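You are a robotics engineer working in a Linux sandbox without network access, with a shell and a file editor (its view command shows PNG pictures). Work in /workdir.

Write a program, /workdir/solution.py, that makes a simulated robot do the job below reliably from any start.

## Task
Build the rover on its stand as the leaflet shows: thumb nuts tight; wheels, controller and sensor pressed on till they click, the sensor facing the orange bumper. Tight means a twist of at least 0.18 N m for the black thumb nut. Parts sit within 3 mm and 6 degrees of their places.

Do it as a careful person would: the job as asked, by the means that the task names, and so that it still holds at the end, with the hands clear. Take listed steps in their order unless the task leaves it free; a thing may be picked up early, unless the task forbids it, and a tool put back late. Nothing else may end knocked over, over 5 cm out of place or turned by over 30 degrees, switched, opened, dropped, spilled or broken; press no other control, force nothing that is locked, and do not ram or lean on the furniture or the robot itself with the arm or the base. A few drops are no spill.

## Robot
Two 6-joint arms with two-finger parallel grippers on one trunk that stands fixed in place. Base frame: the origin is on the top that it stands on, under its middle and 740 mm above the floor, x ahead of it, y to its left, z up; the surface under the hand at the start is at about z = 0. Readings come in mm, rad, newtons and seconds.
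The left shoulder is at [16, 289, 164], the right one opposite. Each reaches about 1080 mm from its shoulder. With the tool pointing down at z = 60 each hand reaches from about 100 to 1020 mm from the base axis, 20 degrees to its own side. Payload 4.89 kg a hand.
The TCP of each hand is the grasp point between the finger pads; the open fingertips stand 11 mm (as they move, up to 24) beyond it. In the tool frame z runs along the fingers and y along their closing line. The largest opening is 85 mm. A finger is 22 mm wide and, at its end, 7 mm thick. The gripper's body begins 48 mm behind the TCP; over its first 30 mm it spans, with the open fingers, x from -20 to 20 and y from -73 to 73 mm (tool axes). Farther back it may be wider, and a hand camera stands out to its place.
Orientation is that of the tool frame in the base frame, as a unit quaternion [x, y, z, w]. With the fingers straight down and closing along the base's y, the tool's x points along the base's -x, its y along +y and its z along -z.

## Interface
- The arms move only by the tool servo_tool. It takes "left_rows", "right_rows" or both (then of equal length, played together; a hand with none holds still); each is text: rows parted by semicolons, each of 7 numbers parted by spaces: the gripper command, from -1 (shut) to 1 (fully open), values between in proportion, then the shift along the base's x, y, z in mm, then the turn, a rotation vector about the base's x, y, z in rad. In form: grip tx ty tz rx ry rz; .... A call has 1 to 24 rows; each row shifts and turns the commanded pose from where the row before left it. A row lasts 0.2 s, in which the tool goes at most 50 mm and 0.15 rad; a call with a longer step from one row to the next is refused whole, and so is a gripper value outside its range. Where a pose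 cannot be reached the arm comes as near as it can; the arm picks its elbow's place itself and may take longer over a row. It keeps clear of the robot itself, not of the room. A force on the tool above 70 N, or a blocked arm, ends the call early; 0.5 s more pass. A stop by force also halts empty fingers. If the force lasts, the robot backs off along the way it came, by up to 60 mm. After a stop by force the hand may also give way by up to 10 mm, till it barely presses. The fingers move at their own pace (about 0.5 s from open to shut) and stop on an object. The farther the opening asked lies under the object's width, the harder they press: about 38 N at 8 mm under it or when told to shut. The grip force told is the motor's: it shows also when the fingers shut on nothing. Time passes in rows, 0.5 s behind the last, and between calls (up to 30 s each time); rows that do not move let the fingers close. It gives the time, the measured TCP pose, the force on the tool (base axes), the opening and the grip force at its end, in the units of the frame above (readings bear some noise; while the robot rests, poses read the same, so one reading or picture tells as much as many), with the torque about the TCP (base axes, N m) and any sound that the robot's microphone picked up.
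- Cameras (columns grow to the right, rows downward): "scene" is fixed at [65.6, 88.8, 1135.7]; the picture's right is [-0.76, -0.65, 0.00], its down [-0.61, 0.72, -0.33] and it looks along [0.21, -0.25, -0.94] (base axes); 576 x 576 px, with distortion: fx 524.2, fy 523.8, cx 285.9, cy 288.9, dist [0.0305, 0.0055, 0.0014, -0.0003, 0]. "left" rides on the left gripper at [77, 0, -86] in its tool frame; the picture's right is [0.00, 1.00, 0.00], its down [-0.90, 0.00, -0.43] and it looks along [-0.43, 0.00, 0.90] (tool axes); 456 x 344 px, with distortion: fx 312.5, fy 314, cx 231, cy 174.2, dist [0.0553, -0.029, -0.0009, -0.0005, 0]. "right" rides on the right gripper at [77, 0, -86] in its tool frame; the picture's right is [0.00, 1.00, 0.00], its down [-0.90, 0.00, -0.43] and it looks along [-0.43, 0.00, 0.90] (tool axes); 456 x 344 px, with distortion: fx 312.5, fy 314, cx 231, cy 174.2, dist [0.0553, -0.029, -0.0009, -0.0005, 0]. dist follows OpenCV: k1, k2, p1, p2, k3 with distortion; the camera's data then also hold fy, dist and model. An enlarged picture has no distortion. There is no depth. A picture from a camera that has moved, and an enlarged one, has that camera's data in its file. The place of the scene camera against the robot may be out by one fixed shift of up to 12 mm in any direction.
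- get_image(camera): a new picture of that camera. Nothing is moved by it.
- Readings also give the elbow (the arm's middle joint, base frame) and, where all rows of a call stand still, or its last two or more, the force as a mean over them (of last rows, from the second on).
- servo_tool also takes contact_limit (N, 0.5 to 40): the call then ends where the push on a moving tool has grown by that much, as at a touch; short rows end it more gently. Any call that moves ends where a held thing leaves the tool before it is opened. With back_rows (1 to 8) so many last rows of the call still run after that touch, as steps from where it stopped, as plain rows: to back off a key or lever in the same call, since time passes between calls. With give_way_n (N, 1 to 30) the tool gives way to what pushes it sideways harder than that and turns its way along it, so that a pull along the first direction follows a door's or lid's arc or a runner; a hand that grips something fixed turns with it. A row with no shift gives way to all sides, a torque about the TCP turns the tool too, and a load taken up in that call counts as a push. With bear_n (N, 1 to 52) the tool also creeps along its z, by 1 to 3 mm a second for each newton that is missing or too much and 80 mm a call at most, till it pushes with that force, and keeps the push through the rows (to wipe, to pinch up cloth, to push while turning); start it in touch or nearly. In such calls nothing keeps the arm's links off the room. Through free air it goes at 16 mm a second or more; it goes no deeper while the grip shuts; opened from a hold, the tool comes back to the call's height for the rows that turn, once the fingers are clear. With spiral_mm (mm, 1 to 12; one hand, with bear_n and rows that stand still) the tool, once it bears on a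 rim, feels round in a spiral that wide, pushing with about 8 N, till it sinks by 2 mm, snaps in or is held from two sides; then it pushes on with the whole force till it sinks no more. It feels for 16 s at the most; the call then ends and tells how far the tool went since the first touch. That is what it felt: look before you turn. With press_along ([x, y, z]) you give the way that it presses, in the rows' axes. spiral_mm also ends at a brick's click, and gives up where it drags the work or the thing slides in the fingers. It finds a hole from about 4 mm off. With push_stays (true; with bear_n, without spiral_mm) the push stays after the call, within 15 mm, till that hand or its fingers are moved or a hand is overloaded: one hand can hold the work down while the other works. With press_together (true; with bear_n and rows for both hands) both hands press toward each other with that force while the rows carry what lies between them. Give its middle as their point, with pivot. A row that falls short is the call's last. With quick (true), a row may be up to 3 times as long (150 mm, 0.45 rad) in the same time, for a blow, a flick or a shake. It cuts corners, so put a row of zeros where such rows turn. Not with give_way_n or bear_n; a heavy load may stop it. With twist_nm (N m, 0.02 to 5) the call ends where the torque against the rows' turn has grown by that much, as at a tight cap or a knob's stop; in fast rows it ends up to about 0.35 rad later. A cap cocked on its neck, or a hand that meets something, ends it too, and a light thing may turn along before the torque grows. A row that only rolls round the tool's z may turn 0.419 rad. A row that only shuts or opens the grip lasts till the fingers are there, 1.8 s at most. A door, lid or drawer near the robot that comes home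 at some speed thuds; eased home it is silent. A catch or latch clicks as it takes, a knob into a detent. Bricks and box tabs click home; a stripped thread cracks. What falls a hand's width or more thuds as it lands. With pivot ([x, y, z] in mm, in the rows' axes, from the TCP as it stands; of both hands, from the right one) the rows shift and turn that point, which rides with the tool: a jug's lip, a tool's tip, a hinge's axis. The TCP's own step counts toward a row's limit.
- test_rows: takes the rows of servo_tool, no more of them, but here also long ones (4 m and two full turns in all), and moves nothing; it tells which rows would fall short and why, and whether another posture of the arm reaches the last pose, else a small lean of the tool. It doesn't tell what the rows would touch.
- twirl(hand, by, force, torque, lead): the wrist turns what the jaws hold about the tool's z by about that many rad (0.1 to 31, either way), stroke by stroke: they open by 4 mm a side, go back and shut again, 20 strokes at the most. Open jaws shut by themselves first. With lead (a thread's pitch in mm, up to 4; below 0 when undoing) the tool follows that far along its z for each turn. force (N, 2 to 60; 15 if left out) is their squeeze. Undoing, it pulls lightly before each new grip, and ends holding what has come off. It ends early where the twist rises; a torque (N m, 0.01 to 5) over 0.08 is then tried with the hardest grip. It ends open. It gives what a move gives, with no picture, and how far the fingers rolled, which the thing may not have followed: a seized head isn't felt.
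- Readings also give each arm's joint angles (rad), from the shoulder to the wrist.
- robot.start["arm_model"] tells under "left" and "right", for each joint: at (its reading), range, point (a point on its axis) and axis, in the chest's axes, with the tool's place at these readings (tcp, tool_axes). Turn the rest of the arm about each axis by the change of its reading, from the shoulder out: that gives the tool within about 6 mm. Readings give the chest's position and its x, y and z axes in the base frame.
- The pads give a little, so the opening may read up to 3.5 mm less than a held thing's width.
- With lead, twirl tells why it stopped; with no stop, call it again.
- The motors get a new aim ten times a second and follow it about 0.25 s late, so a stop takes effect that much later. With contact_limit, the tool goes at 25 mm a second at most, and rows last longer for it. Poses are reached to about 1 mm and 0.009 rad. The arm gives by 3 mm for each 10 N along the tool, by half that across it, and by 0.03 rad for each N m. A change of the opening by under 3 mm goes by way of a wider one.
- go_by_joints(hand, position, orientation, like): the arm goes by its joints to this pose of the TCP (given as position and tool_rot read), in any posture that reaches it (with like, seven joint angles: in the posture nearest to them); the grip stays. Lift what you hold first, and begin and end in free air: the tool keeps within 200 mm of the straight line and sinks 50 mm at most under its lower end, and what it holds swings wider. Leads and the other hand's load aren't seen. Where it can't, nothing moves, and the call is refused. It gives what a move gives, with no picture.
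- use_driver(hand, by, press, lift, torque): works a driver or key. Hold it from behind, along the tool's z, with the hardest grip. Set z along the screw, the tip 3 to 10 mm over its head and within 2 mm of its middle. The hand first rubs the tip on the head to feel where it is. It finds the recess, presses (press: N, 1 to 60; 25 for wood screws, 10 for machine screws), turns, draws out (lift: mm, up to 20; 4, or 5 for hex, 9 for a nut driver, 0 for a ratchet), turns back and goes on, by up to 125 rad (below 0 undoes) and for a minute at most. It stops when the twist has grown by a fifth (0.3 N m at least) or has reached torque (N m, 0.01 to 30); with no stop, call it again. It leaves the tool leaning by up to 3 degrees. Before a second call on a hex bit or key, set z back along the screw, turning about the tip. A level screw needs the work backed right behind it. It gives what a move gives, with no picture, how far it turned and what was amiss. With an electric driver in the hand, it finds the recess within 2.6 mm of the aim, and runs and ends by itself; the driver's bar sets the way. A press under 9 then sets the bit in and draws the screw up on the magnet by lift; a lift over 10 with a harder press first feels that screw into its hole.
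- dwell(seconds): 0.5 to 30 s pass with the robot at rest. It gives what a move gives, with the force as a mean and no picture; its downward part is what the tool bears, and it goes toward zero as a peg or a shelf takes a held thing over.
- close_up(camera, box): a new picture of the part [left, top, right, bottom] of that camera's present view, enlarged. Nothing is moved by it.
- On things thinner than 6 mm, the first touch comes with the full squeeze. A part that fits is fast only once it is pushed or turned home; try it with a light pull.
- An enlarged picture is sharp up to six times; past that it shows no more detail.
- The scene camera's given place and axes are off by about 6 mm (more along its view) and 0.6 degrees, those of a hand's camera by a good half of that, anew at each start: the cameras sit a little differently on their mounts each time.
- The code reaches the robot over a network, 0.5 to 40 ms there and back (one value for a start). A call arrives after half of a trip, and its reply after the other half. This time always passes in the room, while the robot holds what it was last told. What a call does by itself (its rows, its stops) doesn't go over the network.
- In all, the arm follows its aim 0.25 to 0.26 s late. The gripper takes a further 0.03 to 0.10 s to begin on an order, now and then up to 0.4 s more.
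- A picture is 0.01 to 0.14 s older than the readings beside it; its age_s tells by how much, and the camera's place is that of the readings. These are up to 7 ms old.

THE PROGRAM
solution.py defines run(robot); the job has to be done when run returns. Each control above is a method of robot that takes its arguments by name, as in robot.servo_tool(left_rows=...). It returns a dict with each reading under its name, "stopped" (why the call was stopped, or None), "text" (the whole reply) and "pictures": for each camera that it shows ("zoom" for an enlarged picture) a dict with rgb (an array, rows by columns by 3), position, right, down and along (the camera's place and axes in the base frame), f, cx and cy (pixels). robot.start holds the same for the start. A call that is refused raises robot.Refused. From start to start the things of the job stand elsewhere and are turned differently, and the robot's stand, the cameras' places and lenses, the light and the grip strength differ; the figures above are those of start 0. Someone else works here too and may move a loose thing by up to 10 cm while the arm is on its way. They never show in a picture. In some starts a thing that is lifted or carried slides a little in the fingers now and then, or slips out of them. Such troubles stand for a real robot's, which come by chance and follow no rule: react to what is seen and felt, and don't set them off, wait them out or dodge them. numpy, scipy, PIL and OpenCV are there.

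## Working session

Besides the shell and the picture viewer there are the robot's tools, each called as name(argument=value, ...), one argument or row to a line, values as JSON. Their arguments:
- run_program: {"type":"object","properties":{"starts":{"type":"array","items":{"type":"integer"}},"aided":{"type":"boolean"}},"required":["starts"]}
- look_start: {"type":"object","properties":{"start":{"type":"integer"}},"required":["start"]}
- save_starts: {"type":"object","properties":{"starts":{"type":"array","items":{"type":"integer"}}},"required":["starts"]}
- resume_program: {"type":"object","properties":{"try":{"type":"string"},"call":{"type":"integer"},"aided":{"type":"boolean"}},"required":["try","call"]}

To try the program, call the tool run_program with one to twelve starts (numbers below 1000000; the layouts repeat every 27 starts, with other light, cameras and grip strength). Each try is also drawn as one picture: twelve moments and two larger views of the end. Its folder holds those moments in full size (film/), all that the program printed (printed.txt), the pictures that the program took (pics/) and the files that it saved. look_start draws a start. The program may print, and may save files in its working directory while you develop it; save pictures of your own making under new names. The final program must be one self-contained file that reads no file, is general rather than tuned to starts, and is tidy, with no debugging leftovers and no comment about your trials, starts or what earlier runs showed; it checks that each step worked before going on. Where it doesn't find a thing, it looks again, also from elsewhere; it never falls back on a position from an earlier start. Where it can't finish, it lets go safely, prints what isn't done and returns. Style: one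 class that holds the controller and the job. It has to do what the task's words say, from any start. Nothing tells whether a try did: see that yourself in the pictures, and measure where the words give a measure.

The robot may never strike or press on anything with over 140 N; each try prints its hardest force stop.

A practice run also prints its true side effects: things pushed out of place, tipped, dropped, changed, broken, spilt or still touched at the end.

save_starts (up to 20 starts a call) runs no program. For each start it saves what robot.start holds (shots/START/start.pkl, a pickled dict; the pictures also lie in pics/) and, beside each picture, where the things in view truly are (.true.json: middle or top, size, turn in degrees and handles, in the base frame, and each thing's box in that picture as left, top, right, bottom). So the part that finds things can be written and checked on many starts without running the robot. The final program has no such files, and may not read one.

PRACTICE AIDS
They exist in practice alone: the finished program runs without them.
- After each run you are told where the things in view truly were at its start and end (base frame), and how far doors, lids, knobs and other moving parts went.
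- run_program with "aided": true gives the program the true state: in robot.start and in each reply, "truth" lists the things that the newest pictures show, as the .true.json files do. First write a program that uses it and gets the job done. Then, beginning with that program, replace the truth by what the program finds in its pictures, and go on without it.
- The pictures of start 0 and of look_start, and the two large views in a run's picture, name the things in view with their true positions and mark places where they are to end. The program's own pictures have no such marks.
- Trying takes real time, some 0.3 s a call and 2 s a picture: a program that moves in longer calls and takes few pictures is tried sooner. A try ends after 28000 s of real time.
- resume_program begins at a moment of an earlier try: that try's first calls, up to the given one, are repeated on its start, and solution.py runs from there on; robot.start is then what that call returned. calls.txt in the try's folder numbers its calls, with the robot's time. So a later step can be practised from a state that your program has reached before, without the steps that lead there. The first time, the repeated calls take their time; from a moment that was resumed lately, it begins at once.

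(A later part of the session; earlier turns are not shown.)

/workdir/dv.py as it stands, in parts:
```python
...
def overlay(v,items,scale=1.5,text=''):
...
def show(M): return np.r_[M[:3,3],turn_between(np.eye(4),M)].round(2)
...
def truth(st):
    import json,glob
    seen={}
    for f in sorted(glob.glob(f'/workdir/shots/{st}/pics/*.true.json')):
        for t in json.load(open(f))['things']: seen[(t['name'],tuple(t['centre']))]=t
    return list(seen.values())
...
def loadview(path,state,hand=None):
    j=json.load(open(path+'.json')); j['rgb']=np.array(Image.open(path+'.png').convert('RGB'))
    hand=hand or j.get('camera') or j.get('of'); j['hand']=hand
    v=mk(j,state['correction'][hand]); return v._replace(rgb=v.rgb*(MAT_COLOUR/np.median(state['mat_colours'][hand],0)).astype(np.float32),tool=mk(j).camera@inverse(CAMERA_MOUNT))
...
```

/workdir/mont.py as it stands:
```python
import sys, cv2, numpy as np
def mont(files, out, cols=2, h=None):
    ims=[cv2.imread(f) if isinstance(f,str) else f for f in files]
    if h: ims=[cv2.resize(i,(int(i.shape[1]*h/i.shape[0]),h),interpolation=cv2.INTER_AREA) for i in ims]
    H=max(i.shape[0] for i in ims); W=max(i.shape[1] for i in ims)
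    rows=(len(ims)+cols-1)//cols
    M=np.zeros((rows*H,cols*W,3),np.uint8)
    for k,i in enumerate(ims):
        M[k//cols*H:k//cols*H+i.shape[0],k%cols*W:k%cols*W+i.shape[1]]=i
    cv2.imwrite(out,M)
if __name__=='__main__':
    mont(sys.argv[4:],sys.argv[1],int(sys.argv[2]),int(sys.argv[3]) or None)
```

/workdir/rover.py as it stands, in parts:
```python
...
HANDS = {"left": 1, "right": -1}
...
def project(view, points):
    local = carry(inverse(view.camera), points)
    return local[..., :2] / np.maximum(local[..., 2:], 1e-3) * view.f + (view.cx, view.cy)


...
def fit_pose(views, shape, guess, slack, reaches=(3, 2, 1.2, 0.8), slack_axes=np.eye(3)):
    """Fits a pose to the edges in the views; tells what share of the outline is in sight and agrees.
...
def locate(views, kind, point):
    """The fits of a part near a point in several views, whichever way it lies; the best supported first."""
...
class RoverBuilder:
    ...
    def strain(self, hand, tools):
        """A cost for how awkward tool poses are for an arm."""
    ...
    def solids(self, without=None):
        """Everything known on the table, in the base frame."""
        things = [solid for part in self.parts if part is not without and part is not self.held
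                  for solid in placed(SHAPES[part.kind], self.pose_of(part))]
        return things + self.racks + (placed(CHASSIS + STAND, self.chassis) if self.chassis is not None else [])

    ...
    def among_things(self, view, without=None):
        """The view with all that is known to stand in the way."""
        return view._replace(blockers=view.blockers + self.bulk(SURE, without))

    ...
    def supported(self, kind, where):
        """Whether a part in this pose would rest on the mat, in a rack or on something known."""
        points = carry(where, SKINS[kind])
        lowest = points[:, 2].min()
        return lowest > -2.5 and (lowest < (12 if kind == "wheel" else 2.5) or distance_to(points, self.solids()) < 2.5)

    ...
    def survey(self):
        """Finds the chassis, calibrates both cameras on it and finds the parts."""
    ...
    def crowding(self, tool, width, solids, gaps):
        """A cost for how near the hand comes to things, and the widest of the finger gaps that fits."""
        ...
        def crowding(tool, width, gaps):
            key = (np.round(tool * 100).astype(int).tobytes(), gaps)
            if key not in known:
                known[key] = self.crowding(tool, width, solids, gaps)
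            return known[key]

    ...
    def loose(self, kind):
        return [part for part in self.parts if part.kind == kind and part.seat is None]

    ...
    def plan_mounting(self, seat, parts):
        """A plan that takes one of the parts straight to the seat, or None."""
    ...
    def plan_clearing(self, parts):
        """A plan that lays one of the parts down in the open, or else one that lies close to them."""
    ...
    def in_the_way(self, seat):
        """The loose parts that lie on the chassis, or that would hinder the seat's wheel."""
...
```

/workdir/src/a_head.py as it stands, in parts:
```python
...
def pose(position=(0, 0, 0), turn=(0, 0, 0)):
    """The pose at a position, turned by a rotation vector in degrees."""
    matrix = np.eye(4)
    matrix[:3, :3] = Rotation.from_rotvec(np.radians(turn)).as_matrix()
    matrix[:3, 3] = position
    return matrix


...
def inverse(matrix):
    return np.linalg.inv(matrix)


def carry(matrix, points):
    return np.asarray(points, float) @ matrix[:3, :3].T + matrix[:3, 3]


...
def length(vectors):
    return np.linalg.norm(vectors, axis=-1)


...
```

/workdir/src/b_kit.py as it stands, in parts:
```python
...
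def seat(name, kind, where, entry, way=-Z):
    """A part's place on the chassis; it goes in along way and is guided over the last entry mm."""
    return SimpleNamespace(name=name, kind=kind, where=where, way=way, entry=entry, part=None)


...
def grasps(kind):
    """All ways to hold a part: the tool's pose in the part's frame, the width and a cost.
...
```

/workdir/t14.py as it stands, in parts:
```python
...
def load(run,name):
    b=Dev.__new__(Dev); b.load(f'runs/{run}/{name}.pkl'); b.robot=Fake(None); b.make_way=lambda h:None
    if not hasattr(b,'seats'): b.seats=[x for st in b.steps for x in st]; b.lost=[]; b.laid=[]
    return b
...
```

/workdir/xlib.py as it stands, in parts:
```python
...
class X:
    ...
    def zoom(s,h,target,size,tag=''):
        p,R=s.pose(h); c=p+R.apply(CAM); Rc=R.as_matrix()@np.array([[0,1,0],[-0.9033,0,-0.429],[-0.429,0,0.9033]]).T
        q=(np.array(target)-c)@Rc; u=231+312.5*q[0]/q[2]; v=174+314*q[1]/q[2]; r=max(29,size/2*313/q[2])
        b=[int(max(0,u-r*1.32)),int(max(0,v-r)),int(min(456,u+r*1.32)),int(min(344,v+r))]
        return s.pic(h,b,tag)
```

```bash
cd /workdir && cat t14.py t15.py t12.py; ls runs/022_start38 | head -80; grep -v '^$' runs/022_start31/printed.txt | tail -40 | cut -c1-220; grep -v '^$' runs/022_start35/printed.txt | tail -20 | cut -c1-220
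```

```text
from dev import *
import time
class Fake:
    class Refused(Exception): pass
    def __init__(s,st): s.start=st
    def test_rows(s,**k): return {'text':''}
def load(run,name):
    b=Dev.__new__(Dev); b.load(f'runs/{run}/{name}.pkl'); b.robot=Fake(None); b.make_way=lambda h:None
    if not hasattr(b,'seats'): b.seats=[x for st in b.steps for x in st]; b.lost=[]; b.laid=[]
    return b
if __name__=='__main__':
    b=load('021_start11','step0')
    m=min(b.loose('motor'),key=lambda p:length(p.pose[:3,3]-(257,120,11))); 
    views,kind,old=pickle.load(open('runs/021_start11/loc6.pkl','rb')); m.pose=levelled('motor',old.pose)
    t=time.time(); print(b.plan_mounting(b.seats[4],[m])); print(time.time()-t); b.plan_clearing([m]); print(time.time()-t)
    b=load('021_start0','step3')
    for kind,seat in (('nut',10),('wheel',14),('spacer',5),('sensor',19),('controller',18),('battery',0),('motor',1)):
      if not b.loose(kind):
        for s in b.seats:
            if s.kind==kind: s.part.seat=None; s.part.pose=shifted(resting(kind,Z),(0,900,0)); s.part=None
      for up in STABLE_UPS[kind]:
        p=b.loose(kind)[0]; keep=p.pose; p.pose=shifted(resting(kind,up,40),(400,-300,0)); t=time.time(); print(kind,up)
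        if not b.plan_mounting(b.seats[seat],[p]):
            pl=b.plan_clearing([p]); print('    ->',pl.target[2,:3] if pl else None)
        print('   %.1fs'%(time.time()-t)); p.pose=keep
      if kind=='controller': b=load('021_start0','survey')
from t14 import *
b=load('021_start0','survey'); b.log=lambda *a:None
keep=[]
for kind in GRIPS:
    keep.append(b.loose(kind)[0])
for p in keep:
    kind=p.kind; b.parts=[p]; seat=next(s for s in b.seats if s.kind==kind)
    for up in STABLE_UPS[kind]:
        p.pose=shifted(resting(kind,up,40),(400,-300,0)); t=time.time(); b.laid=[]; out=[]
        for i in range(5):
            if b.plan_mounting(seat,[p]): out.append('mount'); break
            pl=b.plan_clearing([p])
            if pl is None: out.append('none'); break
            out.append('%s c%.0f f%.1f'%(pl.target[2,:3].round().astype(int),pl.cost,pl.fall)); p.pose=pl.target; b.laid.append(pl.target)
        print(kind,up.astype(int),out,'%.1fs'%(time.time()-t))
import resource; print(resource.getrusage(0).ru_maxrss/1e3,'MB')
from dv import *
import sys,time
print(np.roll(heading(0),2),np.roll(heading(90),2))
for f in sys.argv[1:]:
    views,kind,old=pickle.load(open('runs/'+f+'.pkl','rb')); t=time.time()
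    fits=locate(views,kind,old.pose[:3,3]+(5,-5,0))
    print(f,kind,'%.1fs'%(time.time()-t))
    for x in fits[:3]: print('    ',x.pose[:3,3].round(1),'up',x.pose[2,:3],'a%.2f s%.2f %d'%x[1:],'low %.1f'%carry(x.pose,SKINS[kind])[:,2].min())
calls.txt
fail.pkl
film
film.png
loc24.pkl
loc27.pkl
loc30.pkl
loc33.pkl
loc36.pkl
loc39.pkl
loc42.pkl
loc45.pkl
loc48.pkl
loc6.pkl
o001.jpg
o002.jpg
o003.jpg
o004.jpg
o005.jpg
o006.jpg
o007.jpg
o008.jpg
o009.jpg
o010.jpg
o011.jpg
o012.jpg
o013.jpg
o014.jpg
o015.jpg
o016.jpg
o017.jpg
o018.jpg
o019.jpg
o020.jpg
o021.jpg
o022.jpg
o023.jpg
o024.jpg
o025.jpg
o026.jpg
o027.jpg
o028.jpg
o029.jpg
o030.jpg
o031.jpg
o032.jpg
o033.jpg
o034.jpg
o035.jpg
o036.jpg
o037.jpg
o038.jpg
o039.jpg
o040.jpg
o041.jpg
o042.jpg
o043.jpg
o044.jpg
o045.jpg
o046.jpg
o047.jpg
o048.jpg
o049.jpg
o050.jpg
pics
printed.txt
solution.py
survey.pkl
[1186]   seat o74 a0.96 s1.00 [ 0.46 -0.55 -0.25] [ 0.04 -0.29 -0.  ]
[1186] DONE rear left thumb nut
[1186] PLAN nut right cost 17.2 from [ 286. -161.    9.] lean 60 33 roll -36 95 tcp [ 13.8   3.7 -13.9] w 26 40 34
[1191]   sight o75 a0.98 s1.00 [-0.15  0.16 -0.01] [ 0.01 -0.    0.  ]
   #841 stop: stopped in row 9 (right hand): the held thing left the tool; the commanded pose is now the measured one
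[1207] SEARCH nut [ 297.46 -176.65   28.39]
[1210]   weigh nut [ 323. -182.    9.] 0 1.20
[1221]   locate nut o76 [ 317.49 -184.61   13.08 -111.17  -25.2  -107.14] up [ 1.   -0.07 -0.02] a0.95 s1.00 257
[1221]   found nut [ 317.5 -184.6   13. ] 0.95
[1221] PLAN nut right cost 10.0 from [ 317. -185.   13.] lean 15 15 roll 21 -3 tcp [16.7  4.5  3. ] w 26 40 34
[1228]   sight o79 a0.91 s1.00 [0.23 0.05 0.01] [-0.01  0.02  0.07]
[1237]   grip o80 a0.90 s0.97 [0.24 0.1  0.06] [0.   0.12 0.08]
[1242] PLAN nut right cost 4.4 from [ 395. -200.   13.] lean 60 30 roll -9 -21 tcp [10.6 -0.  21.4] w 26 40 34
[1246]   sight o81 a0.93 s1.00 [ 0.54 -0.01 -0.02] [ 0.   -0.02 -0.04]
[1256]   grip o82 a0.94 s0.79 [-0.2   0.12  0.  ] [-0.   -0.08 -0.  ]
[1262] PLAN nut right cost 0.0 from [ 395. -200.    9.] lean 0 0 roll 1 -6 tcp [-0.  -0.  20.3] w 26 40 34
[1264]   sight o83 a0.91 s1.00 [ 0.56  0.45 -0.01] [ 0.   -0.01  0.  ]
[1276]   grip o84 a0.95 s0.82 [0.49 0.1  0.03] [-0.   -0.05 -0.  ]
[1276]   chassis o85 a0.80 s0.44 [ 0.13 -0.28 -0.  ] [-0.   -0.   -0.07]
   #923 stop: stopped in row 2 (right hand): the force on the tool changed by as much as was asked; the commanded pose now l
[1285]    touch gap 5.6 [88.7 33.2 62.5] F [0.2, 0.2, 0.4] T [-0.07, -0.02, 0.01] o 25.8 19.2
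[1286]    bear gap 5.6 [88.7 33.2 62.5] F [-1.8, -1.3, 5.0] T [-0.05, 0.06, -0.05] o 25.8 19.7
[1291]    started gap 4.9 [88.8 33.8 61.8] F [-3.8, -3.5, 5.0] T [-0.14, 0.14, 0.0] o 25.8 20.0
[1364]    twirl 19.722 gap 0.3 [88.5 33.3 57.2] F [0.6, -0.1, 0.6] T [-0.01, 0.0, -0.02] o 39.9 0.0
   #934 stop: the twist at the wrist rose to the torque asked for
[1418]    twirl 10.804 gap -1.2 [89.1 33.5 55.7] F [0.5, 0.3, 0.2] T [0.01, 0.01, 0.0] o 39.2 0.1
[1422]   seat o86 a0.96 s1.00 [ 0.41 -0.03 -0.22] [-0.02 -0.29 -0.  ]
[1422] DONE rear right thumb nut
[1422] SAVED seat13 call 938
[1422] PLAN wheel right cost 1.9 from [ 227. -305.   34.] lean 15 0 roll 96 54 tcp [ 7.2 -1.9  3.5] w 56 70 64
[1431]   sight o87 a1.00 s1.00 [ 1.07  0.15 -0.05] [-0.02 -0.   -0.05]
[1445]   grip o88 a0.97 s0.85 [-0.05  0.16  0.16] [-0.   -0.45  0.26]
[1445]   chassis o89 a0.75 s0.03 [ 0.23 -0.07 -0.  ] [ 0.   -0.    0.05]
   #963 ['heard: snap']
[1449]    in gap 0.3 [-66.2 -78.9  19.6] F [-0.8, -1.0, 0.3] T [-0.02, 0.02, -0.06] o 55.5 20.0
[1452]   seat o90 a0.99 s1.00 [ 0.04  0.68 -0.54] [ 2.66 -0.01 -0.38]
[1452] DONE front left wheel
[1452] FAILED front right wheel
[1452] SAVED fail call 967
cpu 126.553190938
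[1532] PLAN controller left cost 1.5 from [457. 166.   8.] lean 0 0 roll 83 -53 tcp [-0.   0.  20.3] w 40 54 48
[1537]   sight o93 a0.98 s1.00 [-0.29 -0.19 -0.06] [-0.01  0.01  0.59]
[1555]   grip o94 a0.96 s0.91 [ 0.1  -0.21  0.17] [-0.01  0.41  0.02]
[1555]   chassis o95 a0.67 s0.47 [-0.53 -0.74  0.  ] [-0.    0.    0.05]
[1564]    in gap 1.0 [37.   0.6 57.1] F [-3.6, -0.1, 0.1] T [0.0, 0.09, -0.02] o 40.0 40.9
[1564]    push gap 0.8 [37.   0.6 56.9] F [-3.9, -0.8, 3.0] T [0.0, 0.09, 0.0] o 40.0 40.7
   #1095 ['heard: snap']
[1565]    push gap -0.1 [36.9  0.7 56. ] F [-2.2, 1.0, 3.9] T [0.32, -0.01, -0.01] o 40.0 40.6
[1570]   seat o96 a1.00 s1.00 [-0.03  0.1  -0.57] [-0.12 -0.11 -0.02]
[1570] DONE controller
[1570] PLAN sensor left cost 0.2 from [372. 195.  14.] lean 0 0 roll -65 42 tcp [-0.   0.  15.2] w 46 60 54
[1572]   sight o97 a0.94 s1.00 [-0.3   0.52 -0.04] [-0.03 -0.    0.  ]
[1583] FORCED DROP sensor [271. 123. 118.]
[1586] SEARCH sensor [270.68  90.85 143.92]
[1588]   weigh sensor [298. 164.  14.] 0 1.13
[1599]   locate sensor o98 [ 282.04  156.08   21.82   34.09 -106.74 -106.9 ] up [0. 1. 0.] a0.90 s1.00 299
[1599]   found sensor [282.  156.1  23. ] 0.9
[1599] FAILED sensor
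[1599] SAVED fail call 1131
cpu 120.267586223
```

```bash
cd /workdir && cd runs/022_start38 && python3 ../../mont.py /tmp/m.jpg 3 340 o024.jpg o025.jpg o026.jpg o042.jpg o043.jpg o044.jpg; grep -v '^$' printed.txt | awk '/FORCED DROP motor \[337/{p=1} p' | cut -c1-160 | head -70
```

```text
[299] FORCED DROP motor [337.  14.  98.]
[302] SEARCH motor [337.69  57.28  97.61]
[304]   weigh motor [335.  22.  55.] 44 0.65
[307]   weigh motor [330.  27.  55.] 44 0.62
[310]   weigh motor [328.  18.  55.] 44 0.63
[313]   weigh motor [360.  32.  55.] 44 0.25
[313]   weigh motor [330.  23.  55.] 44 0.70
[315]   weigh motor [325.  29.  56.] 45 0.53
[328]   weigh motor [330.  16.  55.] 44 0.66
[330]   weigh motor [325.  14.  55.] 44 0.68
[338]   weigh motor [336.  22.  55.] 44 0.56
[338]   weigh motor [367.  26.  55.] 44 0.25
[341]   weigh motor [329.  15.  55.] 44 0.63
[344]   weigh motor [340.  23.  55.] 44 0.68
[344]   weigh motor [278. 153.  11.] 0 0.25
[349]   weigh motor [332.  26.  55.] 44 0.25
[355]   weigh motor [329.  16.  55.] 44 0.79
[355]   weigh motor [275. 152.  11.] 0 0.25
[366]   locate motor o24 [334.41  52.44  34.72 -60.94  -0.24 156.87] up [-0.67 -0.08  0.74] a0.30 s0.35 -61
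[366]   found motor [334.4  52.4  34.7] 0.18
[375]   weigh motor [351.  33.  55.] 44 0.25
[385]   locate motor o27 [ 327.47   55.51   51.92   -3.02   -0.27 -178.51] up [0.03 0.   1.  ] a0.30 s0.58 -102
[385]   found motor [327.5  55.5  51.9] 0.29
[400]   locate motor o30 [368.99  13.52  55.18 -87.75  85.35  39.08] up [-0.86 -0.21 -0.47] a0.26 s0.53 -117
[400]   found motor [369.   13.5  55.2] 0.23
[416]   locate motor o33 [ 350.7    33.01   28.81   11.21 -121.79 -122.21] up [-0.  1.  0.] a0.46 s0.07 -2
[416]   found motor [350.7  33.   28.8] 0.05
[433]   locate motor o36 [286.94 109.71  24.21  -2.37  -2.44 -90.28] up [0.05 0.   1.  ] a0.33 s0.53 -80
[433]   found motor [286.9 109.7  24.2] 0.29
[433] SEARCH motor None
[443]   weigh motor [331.  16.  55.] 44 0.64
[446]   weigh motor [326.  14.  55.] 44 0.66
[458]   weigh motor [359.  33.  55.] 44 0.25
[458]   weigh motor [330.  23.  55.] 44 0.64
[461]   weigh motor [325.  29.  55.] 44 0.62
[470]   weigh motor [338.  24.  55.] 44 0.64
[472]   weigh motor [330.  17.  55.] 44 0.59
[475]   weigh motor [331.  23.  55.] 44 0.25
[480]   weigh motor [344.  24.  55.] 44 0.70
[480]   weigh motor [279. 153.  11.] 0 0.25
[487]   weigh motor [325.  29.  55.] 44 0.82
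[497]   locate motor o39 [ 329.81   54.3    51.24    6.64 -124.46 -126.29] up [-0.02  1.    0.01] a0.37 s0.56 -72
[497]   found motor [329.8  54.3  51.2] 0.34
[506]   weigh motor [331.  20.  55.] 44 0.76
[529]   locate motor o42 [ 354.67   22.65   61.97    4.88    8.05 -174.25] up [-0.06 -0.09  0.99] a0.43 s0.81 -59
[529]   found motor [354.7  22.6  62. ] 0.43
[545]   locate motor o45 [329.28  57.64  50.07 -31.42  71.24 120.1 ] up [-0.63  0.62  0.47] a0.33 s0.40 -67
[545]   found motor [329.3  57.6  50.1] 0.22
[563]   locate motor o48 [ 269.87  106.43   10.62  -13.63  120.17 -121.21] up [ 0.01 -1.    0.01] a0.49 s0.14 -1
[563]   found motor [269.9 106.4  10.6] 0.12
[563] FAILED rear right motor
[563] SAVED fail call 554
cpu 104.834727059
```

View /tmp/m.jpg

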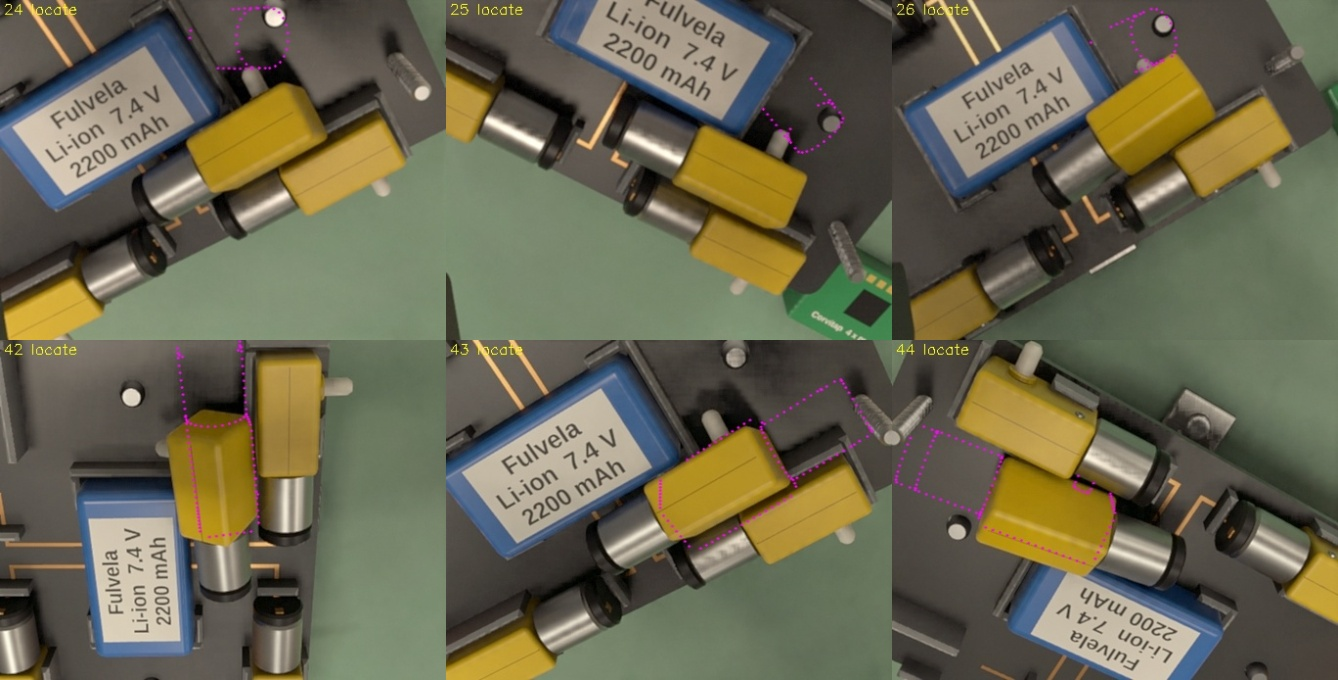

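```bash
cd /workdir && cat > t16.py <<'EOF'
from t14 import *
import sys
b=load('022_start38','fail')
for n in (24,27,39,42):
    views,kind,old=pickle.load(open(f'runs/022_start38/loc{n}.pkl','rb')); t=time.time()
    fits=locate(views,kind,np.array((329,16,55.)))
    print(n,kind,'%.1fs'%(time.time()-t))
    for x in fits: print('    ',x.pose[:3,3].round(1),'up',x.pose[2,:3].round(2),'x',x.pose[:3,0].round(2),'a%.2f s%.2f %d'%x[1:],'low %.1f'%carry(x.pose,SKINS[kind])[:,2].min(), b.supported(kind,x.pose))
EOF
python3 t16.py
```

```text
24 motor 4.5s
     [360.3  14.2  -7.9] up [-0.37  0.18  0.91] x [-0.73 -0.57 -0.37] a0.00 s0.00 0 low -31.3 False
     [359.4  16.   -6.4] up [-0.52 -0.84  0.17] x [-0.75 -0.41 -0.52] a0.00 s0.00 0 low -35.3 False
     [358.9  10.4  -8.3] up [-0.51 -0.8  -0.31] x [-0.42 -0.75 -0.51] a0.00 s0.00 0 low -36.4 False
     [344.9  23.2  25.6] up [-0.52 -0.19 -0.83] x [-0.71 -0.48 -0.52] a0.38 s0.05 -5 low -1.7 True
     [335.3  52.   37.7] up [-0.87  0.46 -0.19] x [-0.49 -0.04 -0.87] a0.24 s0.35 -86 low 3.9 True
     [326.7  54.4  57.8] up [0.05 0.   1.  ] x [-1.   -0.01  0.05] a0.32 s0.56 -96 low 46.5 True
     [359.9  15.9  37.7] up [-0.47  0.88 -0.07] x [-0.24 -0.85 -0.47] a0.21 s0.45 -117 low 13.8 True
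     [327.1  51.   53.4] up [ 0.03  0.03 -1.  ] x [-0.98 -0.22  0.03] a0.26 s0.54 -122 low 42.0 True
     [348.7  29.4  64.4] up [0.   1.   0.03] x [-0.8 -0.6  0. ] a0.25 s0.92 -223 low 54.6 True
27 motor 4.5s
     [346.9  52.3   9.3] up [-0.5   0.26 -0.82] x [-0.86 -0.09 -0.5 ] a0.00 s0.00 0 low -18.1 False
     [366.6  27.4  15.6] up [-0.41 -0.24  0.88] x [-0.26 -0.87 -0.41] a0.00 s0.00 0 low -9.2 False
     [351.1  56.5  16.8] up [-0.42  0.89  0.17] x [-0.69 -0.59 -0.42] a0.00 s0.00 0 low -6.8 False
     [326.6  54.3  54.9] up [ 0.01  0.05 -1.  ] x [-0.98 -0.19  0.01] a0.24 s0.63 -148 low 43.4 True
     [333.5  56.9  53.7] up [-0.79  0.61 -0.01] x [-0.61 -0.04 -0.79] a0.19 s0.53 -158 low 22.9 True
     [337.4  56.5  61.3] up [-0.95 -0.01  0.32] x [-0.32 -0.   -0.95] a0.20 s0.62 -181 low 27.8 True
     [335.   46.9  62.4] up [-0.87  0.   -0.49] x [-0.44 -0.21 -0.87] a0.21 s0.66 -181 low 29.5 True
     [350.8  26.5  63.5] up [0.03 0.06 1.  ] x [-0.77 -0.63  0.03] a0.20 s0.93 -252 low 51.8 True
     [351.3  26.5  65.8] up [-0.01  1.   -0.01] x [-0.76 -0.65 -0.01] a0.19 s0.96 -288 low 55.8 True
39 motor 4.6s
     [351.7  70.5  -1.4] up [-0.65 -0.29 -0.71] x [-0.63 -0.44 -0.65] a0.00 s0.00 0 low -32.3 False
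     [329.3  56.8  52.6] up [ 0.01 -0.02  1.  ] x [-1.   -0.03  0.01] a0.36 s0.62 -83 low 41.4 True
     [331.7  54.5  50.8] up [-0.76 -0.43  0.49] x [-0.59  0.29 -0.76] a0.29 s0.43 -85 low 17.4 True
     [331.7  54.1  51.7] up [-0.79  0.46  0.42] x [-0.54  0.31 -0.79] a0.27 s0.45 -104 low 18.0 True
     [331.4  54.   51.7] up [-0.66 -0.64 -0.38] x [-0.71  0.23 -0.66] a0.22 s0.52 -123 low 20.5 True
     [325.7  44.7  70.2] up [-0.06 -0.   -1.  ] x [-0.99 -0.08 -0.06] a0.34 s0.90 -129 low 57.4 True
     [336.4  53.2  54.7] up [-0.74  0.43 -0.52] x [-0.62  0.27 -0.74] a0.29 s0.65 -136 low 21.7 True
     [320.3  15.5 116.6] up [-0.92 -0.1  -0.37] x [ 0.27 -0.27 -0.92] a0.34 s0.93 -209 low 82.5 False
     [341.3  42.6  59.2] up [ 0.01  1.   -0.04] x [-0.96 -0.28  0.01] a0.19 s0.94 -281 low 49.2 True
42 motor 4.6s
     [372.3  16.8  33.2] up [-0.23 -0.77 -0.6 ] x [-0.97  0.12 -0.23] a0.00 s0.00 0 low 11.4 True
     [323.3   8.1  38.4] up [-0.04 -0.55 -0.84] x [ 1.   -0.05 -0.04] a0.49 s0.21 -1 low 22.8 True
     [321.9  11.   38.4] up [-0.13 -0.86  0.5 ] x [ 0.98  0.13 -0.13] a0.42 s0.34 -21 low 17.1 True
     [368.9  19.3  37.8] up [-0.26  0.9   0.35] x [-0.96  0.01 -0.26] a0.30 s0.24 -45 low 17.1 True
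     [354.5  19.8  44.8] up [-0.03 -0.01  1.  ] x [-0.93  0.37 -0.03] a0.26 s0.47 -106 low 32.9 True
     [360.1  23.3  51.6] up [ 0.24 -0.61  0.75] x [-0.94 -0.25  0.24] a0.30 s0.64 -119 low 35.4 True
     [360.   25.   54.9] up [ 0.35 -0.92 -0.14] x [-0.93 -0.1   0.35] a0.31 s0.78 -131 low 35.3 True
     [354.1  24.7  65.5] up [ 0.03  1.   -0.04] x [-0.99 -0.14  0.03] a0.35 s0.93 -153 low 55.3 True
     [353.8  24.4  62.4] up [-0.02 -0.08 -1.  ] x [-1.    0.02 -0.02] a0.33 s0.92 -162 low 50.1 True
```

```bash
cd /workdir && cat > t17.py <<'EOF'
from t14 import *
for run,k in (('022_start31',15),('022_start35',19)):
    b=load(run,'fail'); seat=b.seats[k]; print(run,seat.name,show(b.chassis))
    for p in b.parts:
        if p.seat is None: print('  ',p.kind,show(p.pose),p.pose[2,:3].round(2),p.quality)
    print(' in the way',[(p.kind,p.pose[:3,3]) for p in b.in_the_way(seat)])
    parts=b.loose(seat.kind)
    print(' mounting',b.plan_mounting(seat,parts) is not None)
    print(' clearing',b.plan_clearing(parts) is not None)
    for p in parts:
        holds=[h for h in grasps(p.kind) if -(p.pose@h.tool)[2,2]>0.45]
        picks=np.array([p.pose@h.tool for h in holds])
        st=np.array([b.strain(h,picks) for h in HANDS]).min(0)
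        cr=np.array([b.crowding(t,h.width,b.solids(without=p),(14,6))[0] for t,h in zip(picks,holds)])
        print('  holds',len(holds),'strain ok',np.isfinite(st).sum(),'crowd ok',np.isfinite(cr).sum(),'both',np.isfinite(st+cr).sum(), np.sort(st+cr)[:5].round(1))
EOF
python3 t17.py; ls runs/022_start31/film runs/022_start35/film
```

```text
022_start31 front right wheel [300.35 -48.99  43.6   -0.     0.     0.01]
   sensor [214.74  57.14  14.53 179.56  -5.75  -0.87] [-0.01  0.01 -1.  ] 0.7594339622641509
   controller [363.51 137.34   8.01  -0.1   -0.14 108.77] [-0. -0.  1.] 0.9887640449438202
   wheel [135.75 288.35  34.03 -93.01 -50.26 -92.91] [ 1.  0. -0.] 0.8944954128440367
   wheel [102.44 238.56  33.9  -92.87 -50.17 -93.  ] [ 1. -0.  0.] 0.820627802690583
   wheel [ 228.11 -364.88   33.97   70.22  -68.56   70.34] [ 1. -0.  0.] 0.9945945945945946
 in the way [('sensor', array([214.74,  57.14,  14.53]))]
[1452] PLAN wheel right cost 3.0 from [ 228. -365.   34.] lean 15 0 roll -68 37 tcp [ 7.2 -1.9  3.5] w 56 70 64
 mounting True
[1452] PLAN wheel left cost 4.6 from [136. 288.  34.] lean 21 21 roll 89 13 tcp [ 7.   1.9 -5.4] w 56 70 64
 clearing True
  holds 1148 strain ok 739 crowd ok 520 both 355 [1.5 1.5 1.5 1.5 1.5]
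  holds 1148 strain ok 791 crowd ok 520 both 400 [1. 1. 1. 1. 1.]
  holds 1148 strain ok 808 crowd ok 600 both 438 [1. 1. 1. 1. 1.]
022_start35 sensor [298.76  49.05  43.92   0.    -0.     0.09]
   sensor [ 282.04  156.08   23.     34.33 -106.9  -106.9 ] [-0.  1. -0.] 0.896551724137931
 in the way []
 mounting False
 clearing False
  holds 86 strain ok 86 crowd ok 0 both 0 [inf inf inf inf inf]
runs/022_start31/film:
00_0s.png
01_40s.png
02_87s.png
03_132s.png
04_191s.png
05_274s.png
06_423s.png
07_582s.png
08_793s.png
09_986s.png
10_1245s.png
11_1459s.png

runs/022_start35/film:
00_0s.png
01_48s.png
02_84s.png
03_140s.png
04_202s.png
05_316s.png
06_440s.png
07_637s.png
08_800s.png
09_1117s.png
10_1355s.png
11_1609s.png
```

```bash
cd /workdir && grep -n 'sensor' runs/022_start31/printed.txt | cut -c1-160; python3 mont.py /tmp/m.jpg 2 600 runs/022_start31/film/11_1459s.png runs/022_start35/film/11_1609s.png; python3 -c "
import json
for t in json.load(open('shots/4/pics/000_scene.true.json')) if isinstance(json.load(open('shots/4/pics/000_scene.true.json')),list) else json.load(open('shots/4/pics/000_scene.true.json')).values(): print(str(t)[:200])" | grep -i 'sensor'; ls shots/4 shots/4/pics
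```

```text
6:[38]   found sensor [214.7  57.1  14.5] 0.76
shots/4:
pics
start.pkl

shots/4/pics:
000_left.json
000_left.png
000_left.true.json
000_right.json
000_right.png
000_right.true.json
000_scene.json
000_scene.png
000_scene.true.json
```

View /tmp/m.jpg

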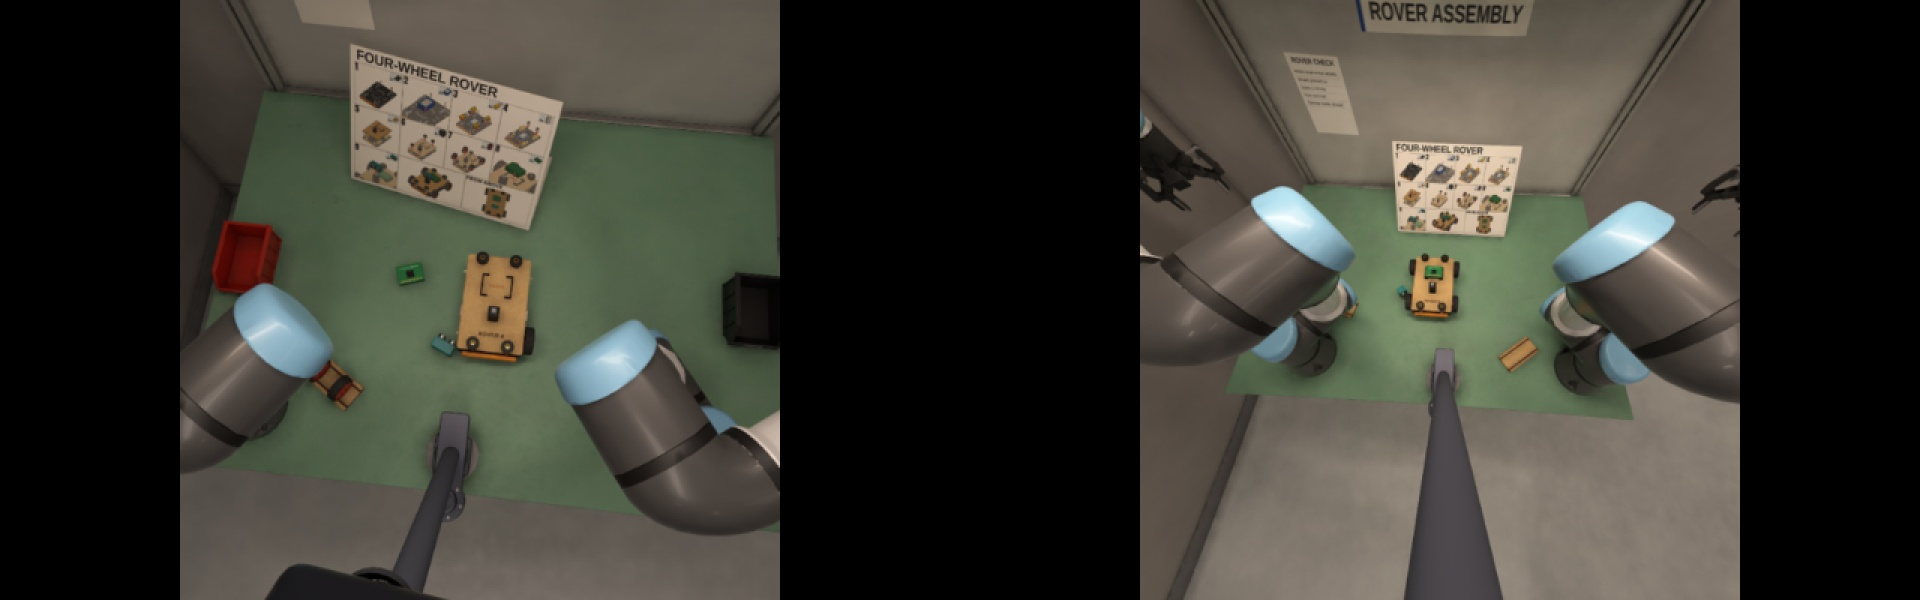

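```bash
cd /workdir && cat > t17.py <<'EOF'
from t14 import *
import json
for run,k in (('022_start31',15),('022_start35',19)):
    b=load(run,'fail'); seat=b.seats[k]; print(run,seat.name,show(b.chassis))
    parts=b.loose('sensor')
    print(' clearing',b.plan_clearing(parts) is not None)
    for p in parts:
        holds=[h for h in grasps(p.kind) if -(p.pose@h.tool)[2,2]>0.45]
        picks=np.array([p.pose@h.tool for h in holds])
        st=np.array([b.strain(h,picks) for h in HANDS]).min(0)
        cr=np.array([b.crowding(t,h.width,b.solids(without=p),(14,6))[0] for t,h in zip(picks,holds)])
        print('  holds',len(holds),'strain ok',np.isfinite(st).sum(),'crowd ok',np.isfinite(cr).sum(),'both',np.isfinite(st+cr).sum(), np.sort(st+cr)[:5].round(1))
for n in range(14):
    st=pickle.load(open(f'shots/{n}/start.pkl','rb'))
    T=json.load(open(f'shots/{n}/pics/000_scene.true.json'))
    if n==0: print(type(T), str(T)[:600])
EOF
python3 t17.py; grep -n 'def truth' -A12 dv.py; grep -h 'found sensor' runs/*_start4/printed.txt runs/*start31/printed.txt | head
```

```text
022_start31 front right wheel [300.35 -48.99  43.6   -0.     0.     0.01]
 clearing False
  holds 86 strain ok 76 crowd ok 1 both 0 [inf inf inf inf inf]
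022_start35 sensor [298.76  49.05  43.92   0.    -0.     0.09]
 clearing False
  holds 86 strain ok 86 crowd ok 0 both 0 [inf inf inf inf inf]
<class 'dict'> {'time_s': 0.0, 'things': [{'name': 'yellow gear motor', 'centre': [240.0, 36.0, 11.0], 'size': [63.0, 22.0, 30.0], 'yaw': 24.0, 'tilt': 90, 'foot_top_z': [0.0, 22.0], 'box': [217, 380, 248, 401]}, {'name': 'yellow gear motor', 'centre': [128.0, 111.0, 11.0], 'size': [63.0, 22.0, 30.0], 'yaw': -149.0, 'tilt': 90, 'foot_top_z': [0.0, 22.0], 'box': [232, 445, 264, 461]}, {'name': 'yellow gear motor', 'centre': [218.0, -186.0, 11.0], 'size': [63.0, 22.0, 30.0], 'yaw': -9.0, 'tilt': 90, 'foot_top_z': [0.0, 22.0], 'box': [293, 309, 318, 335]}, {'name': 'yellow gear motor', 'centre': [328.0, -260.0,
21:def truth(st):
22-    import json,glob
23-    seen={}
24-    for f in sorted(glob.glob(f'/workdir/shots/{st}/pics/*.true.json')):
25-        for t in json.load(open(f))['things']: seen[(t['name'],tuple(t['centre']))]=t
26-    return list(seen.values())
27-import json
28-from PIL import Image
29-def loadview(path,state,hand=None):
30-    j=json.load(open(path+'.json')); j['rgb']=np.array(Image.open(path+'.png').convert('RGB'))
31-    hand=hand or j.get('camera') or j.get('of'); j['hand']=hand
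32-    v=mk(j,state['correction'][hand]); return v._replace(rgb=v.rgb*(MAT_COLOUR/np.median(state['mat_colours'][hand],0)).astype(np.float32),tool=mk(j).camera@inverse(CAMERA_MOUNT))
33-def fitdims(items,make,p0,names,reaches=(2,1.2,.8,.6)):
[38]   found sensor [214.7  57.1  14.5] 0.76grep: runs/*_start4/printed.txt: No such file or directory
```

```bash
cd /workdir && cat > t18.py <<'EOF'
from dv import *
for n in range(14):
    T=truth(n)
    ch=[t for t in T if 'chassis' in t['name']]
    if n==0: print(sorted({t['name'] for t in T}))
    c=ch[0] if ch else None
    out=[]
    if c:
        C=pose(np.array(c['centre'])*(1,1,0),c['yaw']*Z)
        for t in T:
            p=carry(inverse(C),np.array(t['centre']))
            d=length(np.maximum(abs(p[:2])-(100,65),0))
            if d<75 and t is not c and t['foot_top_z'][0]<8 and 'stand' not in t['name']: out.append('%s(%d,%d) d%d'%(t['name'].split()[-1],p[0],p[1],d))
    print(n,c and c['centre'],c and c['yaw'],out)
print([t for t in truth(4) if 'sensor' in t['name']])
EOF
python3 t18.py; ls runs | grep -E 'start(4|31)$'; ls runs/022_start31/pics | head -30
```

```text
['black thumb nut', 'blue battery pack', 'rover wheel', 'white spacer', 'wooden deck', 'yellow gear motor']
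0 None None []
1 None None []
2 None None []
3 None None []
4 None None []
5 None None []
6 None None []
7 None None []
8 None None []
9 None None []
10 None None []
11 None None []
12 None None []
13 None None []
[]
022_start31
000_left.json
000_left.png
000_right.json
000_right.png
000_scene.json
000_scene.png
007_zoom.json
007_zoom.png
011_zoom.json
011_zoom.png
016_zoom.json
016_zoom.png
020_zoom.json
020_zoom.png
025_zoom.json
025_zoom.png
029_zoom.json
029_zoom.png
034_zoom.json
034_zoom.png
039_zoom.json
039_zoom.png
042_zoom.json
042_zoom.png
043_zoom.json
043_zoom.png
044_zoom.json
044_zoom.png
045_zoom.json
045_zoom.png
```

```bash
cd /workdir && cat > t18.py <<'EOF'
from t14 import *
import glob
b=load('022_start31','survey'); p=b.loose('sensor')[0]
st={'correction':b.correction,'mat_colours':b.mat_colours}
ims=[]
for f in sorted(glob.glob('runs/022_start31/pics/*zoom.json'))[:70]:
    j=json.load(open(f)); 
    hand='left' if int(f.split('/')[-1][:3])<75 else 'right'
    v=loadview(f[:-5],st,hand); px=project(v,p.pose[:3,3]); sz=v.f*46/length(v.camera[:3,3]-p.pose[:3,3])
    if (px>0).all() and (px<v.rgb.shape[1::-1]).all() and sz>110:
        print(f,px,sz); 
        up=p.pose@pose(turn=180*X)
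        for g in (p.pose,up):
            fit=fit_pose([b.among_things(v,p)],SHAPES['sensor'],g,(1.5,1.5,1.5,.5,.5,1)); print(fit[1:],show(fit.pose))
            cv2.imwrite('/tmp/s%d.jpg'%len(ims),overlay(v,[(SHAPES['sensor'],fit.pose)],1,'')); ims.append('/tmp/s%d.jpg'%len(ims))
os.system('python3 mont.py /tmp/m.jpg 2 500 '+' '.join(ims[:4]))
for n in range(14):
    for r in sorted(glob.glob(f'runs/02[012]_start{n}/survey.pkl')+glob.glob(f'runs/022_start{n+27}/survey.pkl'))[-1:]:
        b=load(r.split('/')[1],'survey'); out=[]
        for q in b.parts:
            pts=carry(inverse(b.chassis)@q.pose,SKINS[q.kind]); d=length(np.maximum(abs(pts[:,:2])-(100,65),0)).min()
            if d<45: out.append('%s%s d%d'%(q.kind,carry(inverse(b.chassis),q.pose[:3,3])[:2].round(),d))
        print(n,r,out,[ (q.kind,q.pose[2,:3].round(),round(q.quality,2)) for q in b.parts if q.kind in('sensor','controller','battery')])
EOF
python3 t18.py
```

```text
runs/022_start31/pics/047_zoom.json [249.72 181.24] 189.4011822500798
(np.float64(0.7971698113207547), 1.0, np.int64(126)) [214.67  57.15  14.83 179.38  -5.8   -1.42]
(np.float64(0.7934272300469484), 1.0, np.int64(125)) [214.76  57.27  14.42  -0.25   1.11  -3.18]
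0 runs/022_start27/survey.pkl ['battery[137. 110.] d25', 'nut[-132.  -14.] d19', 'motor[-59.  81.] d0'] [('battery', array([-0.,  0.,  1.]), np.float64(0.85)), ('sensor', array([-0.,  0., -1.]), np.float64(0.94)), ('controller', array([-0., -0.,  1.]), np.float64(0.96))]
1 runs/022_start28/survey.pkl ['motor[ -37. -108.] d28', 'sensor[ 37. 125.] d34', 'nut[-136.   32.] d22', 'nut[-123.  -83.] d15', 'nut[154. -27.] d40', 'controller[149. 103.] d30'] [('sensor', array([-0., -0.,  1.]), np.float64(0.91)), ('battery', array([-0.,  0., -1.]), np.float64(0.98)), ('controller', array([ 0., -0.,  1.]), np.float64(0.98))]
2 runs/022_start29/survey.pkl ['motor[-119.  -86.] d12', 'motor[  1. 111.] d30', 'spacer[-143.   79.] d37', 'spacer[-150.   35.] d42', 'battery[141.  34.] d4'] [('controller', array([-0., -0.,  1.]), np.float64(0.96)), ('battery', array([0., 0., 1.]), np.float64(0.84)), ('sensor', array([0., 0., 1.]), np.float64(0.91))]
3 runs/022_start30/survey.pkl ['motor[-173.  -71.] d41', 'motor[-143.   82.] d13', 'motor[-25.  89.] d1', 'motor[ 56. -93.] d6', 'nut[144. -79.] d32'] [('sensor', array([ 0., -0.,  1.]), np.float64(0.98)), ('controller', array([ 0., -0.,  1.]), np.float64(1.0)), ('battery', array([ 0., -0.,  1.]), np.float64(0.78))]
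4 runs/022_start31/survey.pkl ['motor[-140.  -93.] d18', 'motor[-161.   70.] d28', 'sensor[-85. 106.] d17', 'nut[ 18. 120.] d42', 'spacer[140.  38.] d32', 'spacer[108.  93.] d21', 'nut[144. -63.] d31'] [('battery', array([-0.,  0.,  1.]), np.float64(0.83)), ('sensor', array([-0.,  0., -1.]), np.float64(0.76)), ('controller', array([-0., -0.,  1.]), np.float64(0.99))]
5 runs/022_start32/survey.pkl ['motor[-174.  -15.] d41', 'motor[ 10. 128.] d38', 'nut[ 87. 109.] d31', 'nut[-116.   76.] d6', 'spacer[112.  29.] d5'] [('battery', array([-0., -0.,  1.]), np.float64(0.94)), ('controller', array([ 0., -0.,  1.]), np.float64(0.93)), ('sensor', array([ 0., -0.,  1.]), np.float64(0.97))]
6 runs/022_start33/survey.pkl ['motor[ -25. -128.] d40', 'motor[-114.  -88.] d2', 'spacer[-137.   29.] d30', 'spacer[111. -58.] d4', 'motor[-78. 126.] d39'] [('battery', array([-0.,  0.,  1.]), np.float64(0.76)), ('sensor', array([ 0., -0., -1.]), np.float64(0.86)), ('controller', array([-0.,  0.,  1.]), np.float64(0.96))]
7 runs/022_start34/survey.pkl ['motor[-88. -88.] d5', 'controller[140.  92.] d14', 'nut[  77. -102.] d24', 'nut[152.  14.] d38', 'motor[-158.    7.] d27'] [('battery', array([0., 0., 1.]), np.float64(0.9)), ('sensor', array([ 0.,  0., -1.]), np.float64(0.91)), ('controller', array([ 0., -0.,  1.]), np.float64(0.96))]
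8 runs/022_start35/survey.pkl ['motor[ -40. -127.] d39', 'motor[-55. 116.] d35', 'motor[-154.  -11.] d21', 'nut[71. 98.] d19', 'spacer[124.  -8.] d16', 'motor[ 60. -99.] d9', 'controller[157. 115.] d42'] [('sensor', array([ 0., -0.,  1.]), np.float64(0.94)), ('controller', array([-0.,  0.,  1.]), np.float64(0.83)), ('battery', array([ 0., -0.,  1.]), np.float64(0.96))]
9 runs/022_start36/survey.pkl ['nut[-157.  -49.] d44', 'nut[-114.  -85.] d10', 'spacer[ 67. 102.] d29', 'nut[147. -83.] d37', 'spacer[147.  59.] d39'] [('sensor', array([0., 0., 1.]), np.float64(0.89)), ('controller', array([ 0., -0.,  1.]), np.float64(0.96)), ('battery', array([-0., -0.,  1.]), np.float64(0.76))]
11 runs/022_start38/survey.pkl ['motor[-128.  -60.] d0', 'controller[140. -74.] d11', 'nut[-23. 102.] d24', 'spacer[127.  89.] d28', 'nut[152. -18.] d39'] [('battery', array([ 0., -0.,  1.]), np.float64(0.82)), ('sensor', array([0., 0., 1.]), np.float64(0.91)), ('controller', array([ 0., -0.,  1.]), np.float64(0.94))]
13 runs/022_start40/survey.pkl ['nut[-136.   61.] d22', 'spacer[-90. 107.] d34', 'spacer[-112.  -75.] d7', 'motor[-22.  97.] d16'] [('sensor', array([ 0., -0.,  1.]), np.float64(0.93)), ('controller', array([-0., -0.,  1.]), np.float64(1.0)), ('battery', array([ 0., -0.,  1.]), np.float64(0.78))]
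```

View /tmp/m.jpg

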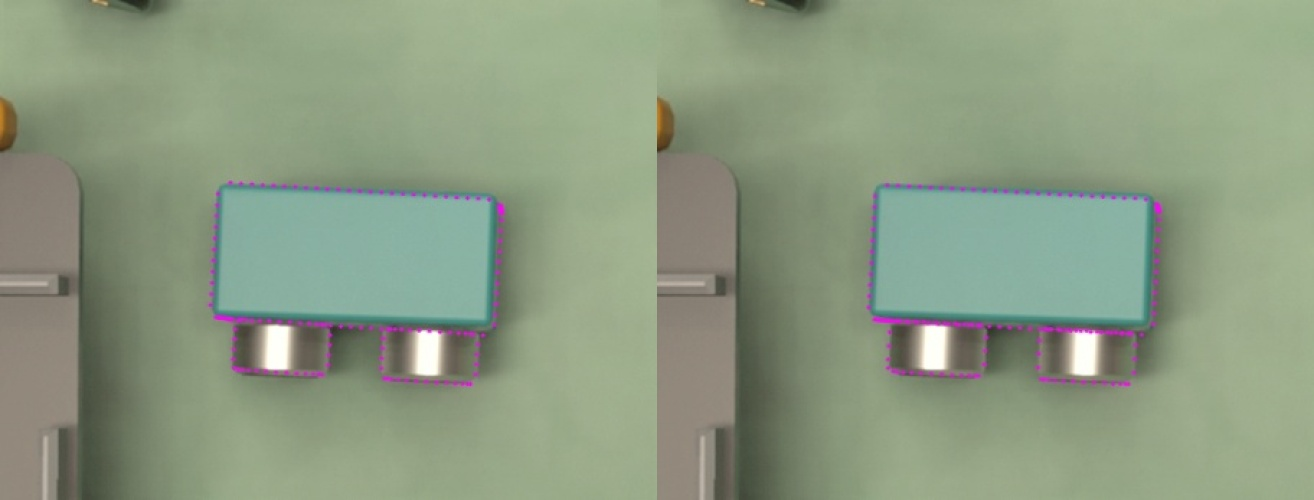

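```bash
cd /workdir && cat > t18.py <<'EOF'
from t14 import *
import glob
ims=[]
for run in ('022_start28','022_start32','022_start30'):
  b=load(run,'survey'); p=b.loose('battery')[0]
  st={'correction':b.correction,'mat_colours':b.mat_colours}
  for f in sorted(glob.glob(f'runs/{run}/pics/*zoom.json'))[:70]:
    j=json.load(open(f)); 
    hand='left' if j['position'][1]>-0 and int(f.split('/')[-1][:3])<75 else 'right'
    v=loadview(f[:-5],st,hand); px=project(v,p.pose[:3,3]); sz=v.f*68/length(v.camera[:3,3]-p.pose[:3,3])
    if (abs(px-(228,172))<60).all() and sz>160:
        print(f,px,sz); 
        up=p.pose@pose(turn=180*X*(p.pose[2,2]<0))
        fit=fit_pose([b.among_things(v,p)],SHAPES['battery'],up,(1.5,1.5,1.5,.5,.5,1)); print(fit[1:],show(fit.pose))
        cv2.imwrite('/tmp/s%d.jpg'%len(ims),overlay(v,[(SHAPES['battery'],fit.pose)],1,'')); ims.append('/tmp/s%d.jpg'%len(ims)); break
os.system('python3 mont.py /tmp/m.jpg 3 340 '+' '.join(ims[:3])+' runs/022_start35/o098.jpg runs/022_start35/o099.jpg runs/022_start35/o100.jpg')
EOF
python3 t18.py; grep -h 'battery' runs/022_start28/printed.txt runs/022_start32/printed.txt | cut -c1-150; grep -h 'sensor' runs/022_start33/printed.txt runs/022_start34/printed.txt | cut -c1-150
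```

```text
runs/022_start28/pics/039_zoom.json [225.   157.13] 203.47714730354124
(np.float64(0.8785046728971962), 1.0, np.int64(162)) [332.9  139.96   3.35  -1.    -4.55 179.44]
runs/022_start32/pics/039_zoom.json [201.22 176.34] 232.6021044705967
(np.float64(0.967741935483871), 1.0, np.int64(232)) [111.52 146.57   8.56  -0.95  -1.36 106.93]
runs/022_start30/pics/057_zoom.json [238.1  174.09] 214.1764362554576
(np.float64(0.7850877192982456), 1.0, np.int64(130)) [402.52 289.95   9.08  -1.    -1.48  60.1 ]
[34]   found battery [331.7 138.9   9.4] 0.71
[42]   found battery [330.9 139.6   3.5] 0.98
[121] PLAN battery left cost 19.4 from [331. 140.   4.] lean 2 0 roll -64 35 tcp [  0.    0.  -14.5] w 68 82 76
[127] PLAN battery left cost 1.9 from [331. 141.   7.] lean 3 0 roll -63 -42 tcp [ 0.   0.  18.5] w 68 82 76
[155] DONE battery
[35]   found battery [111.7 146.5   9.4] 0.94
[101] PLAN battery left cost 0.6 from [112. 146.   9.] lean 1 0 roll -22 49 tcp [-0.   0.  16.5] w 37 51 45
[130] DONE battery
[36]   found sensor [217.  180.6  12.5] 0.86
[1857] PLAN sensor left cost 14.4 from [217. 181.  12.] lean 44 45 roll 31 -123 tcp [ 15.   0. -13.] w 46 60 54
[1863] PLAN sensor left cost 0.5 from [217. 180.  13.] lean 0 0 roll 56 -124 tcp [-0.   0.  15.2] w 46 60 54
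[1901] DONE sensor
[35]   found sensor [284.   90.1  13.2] 0.91
[1820] PLAN sensor right cost 19.0 from [284.  90.  13.] lean 0 0 roll -49 6 tcp [  0.    0.  -11.2] w 46 60 54
[1826] PLAN sensor right cost 1.3 from [284.  91.  12.] lean 0 0 roll -50 -42 tcp [-0.   0.  15.2] w 46 60 54
[1852] DONE sensor
```

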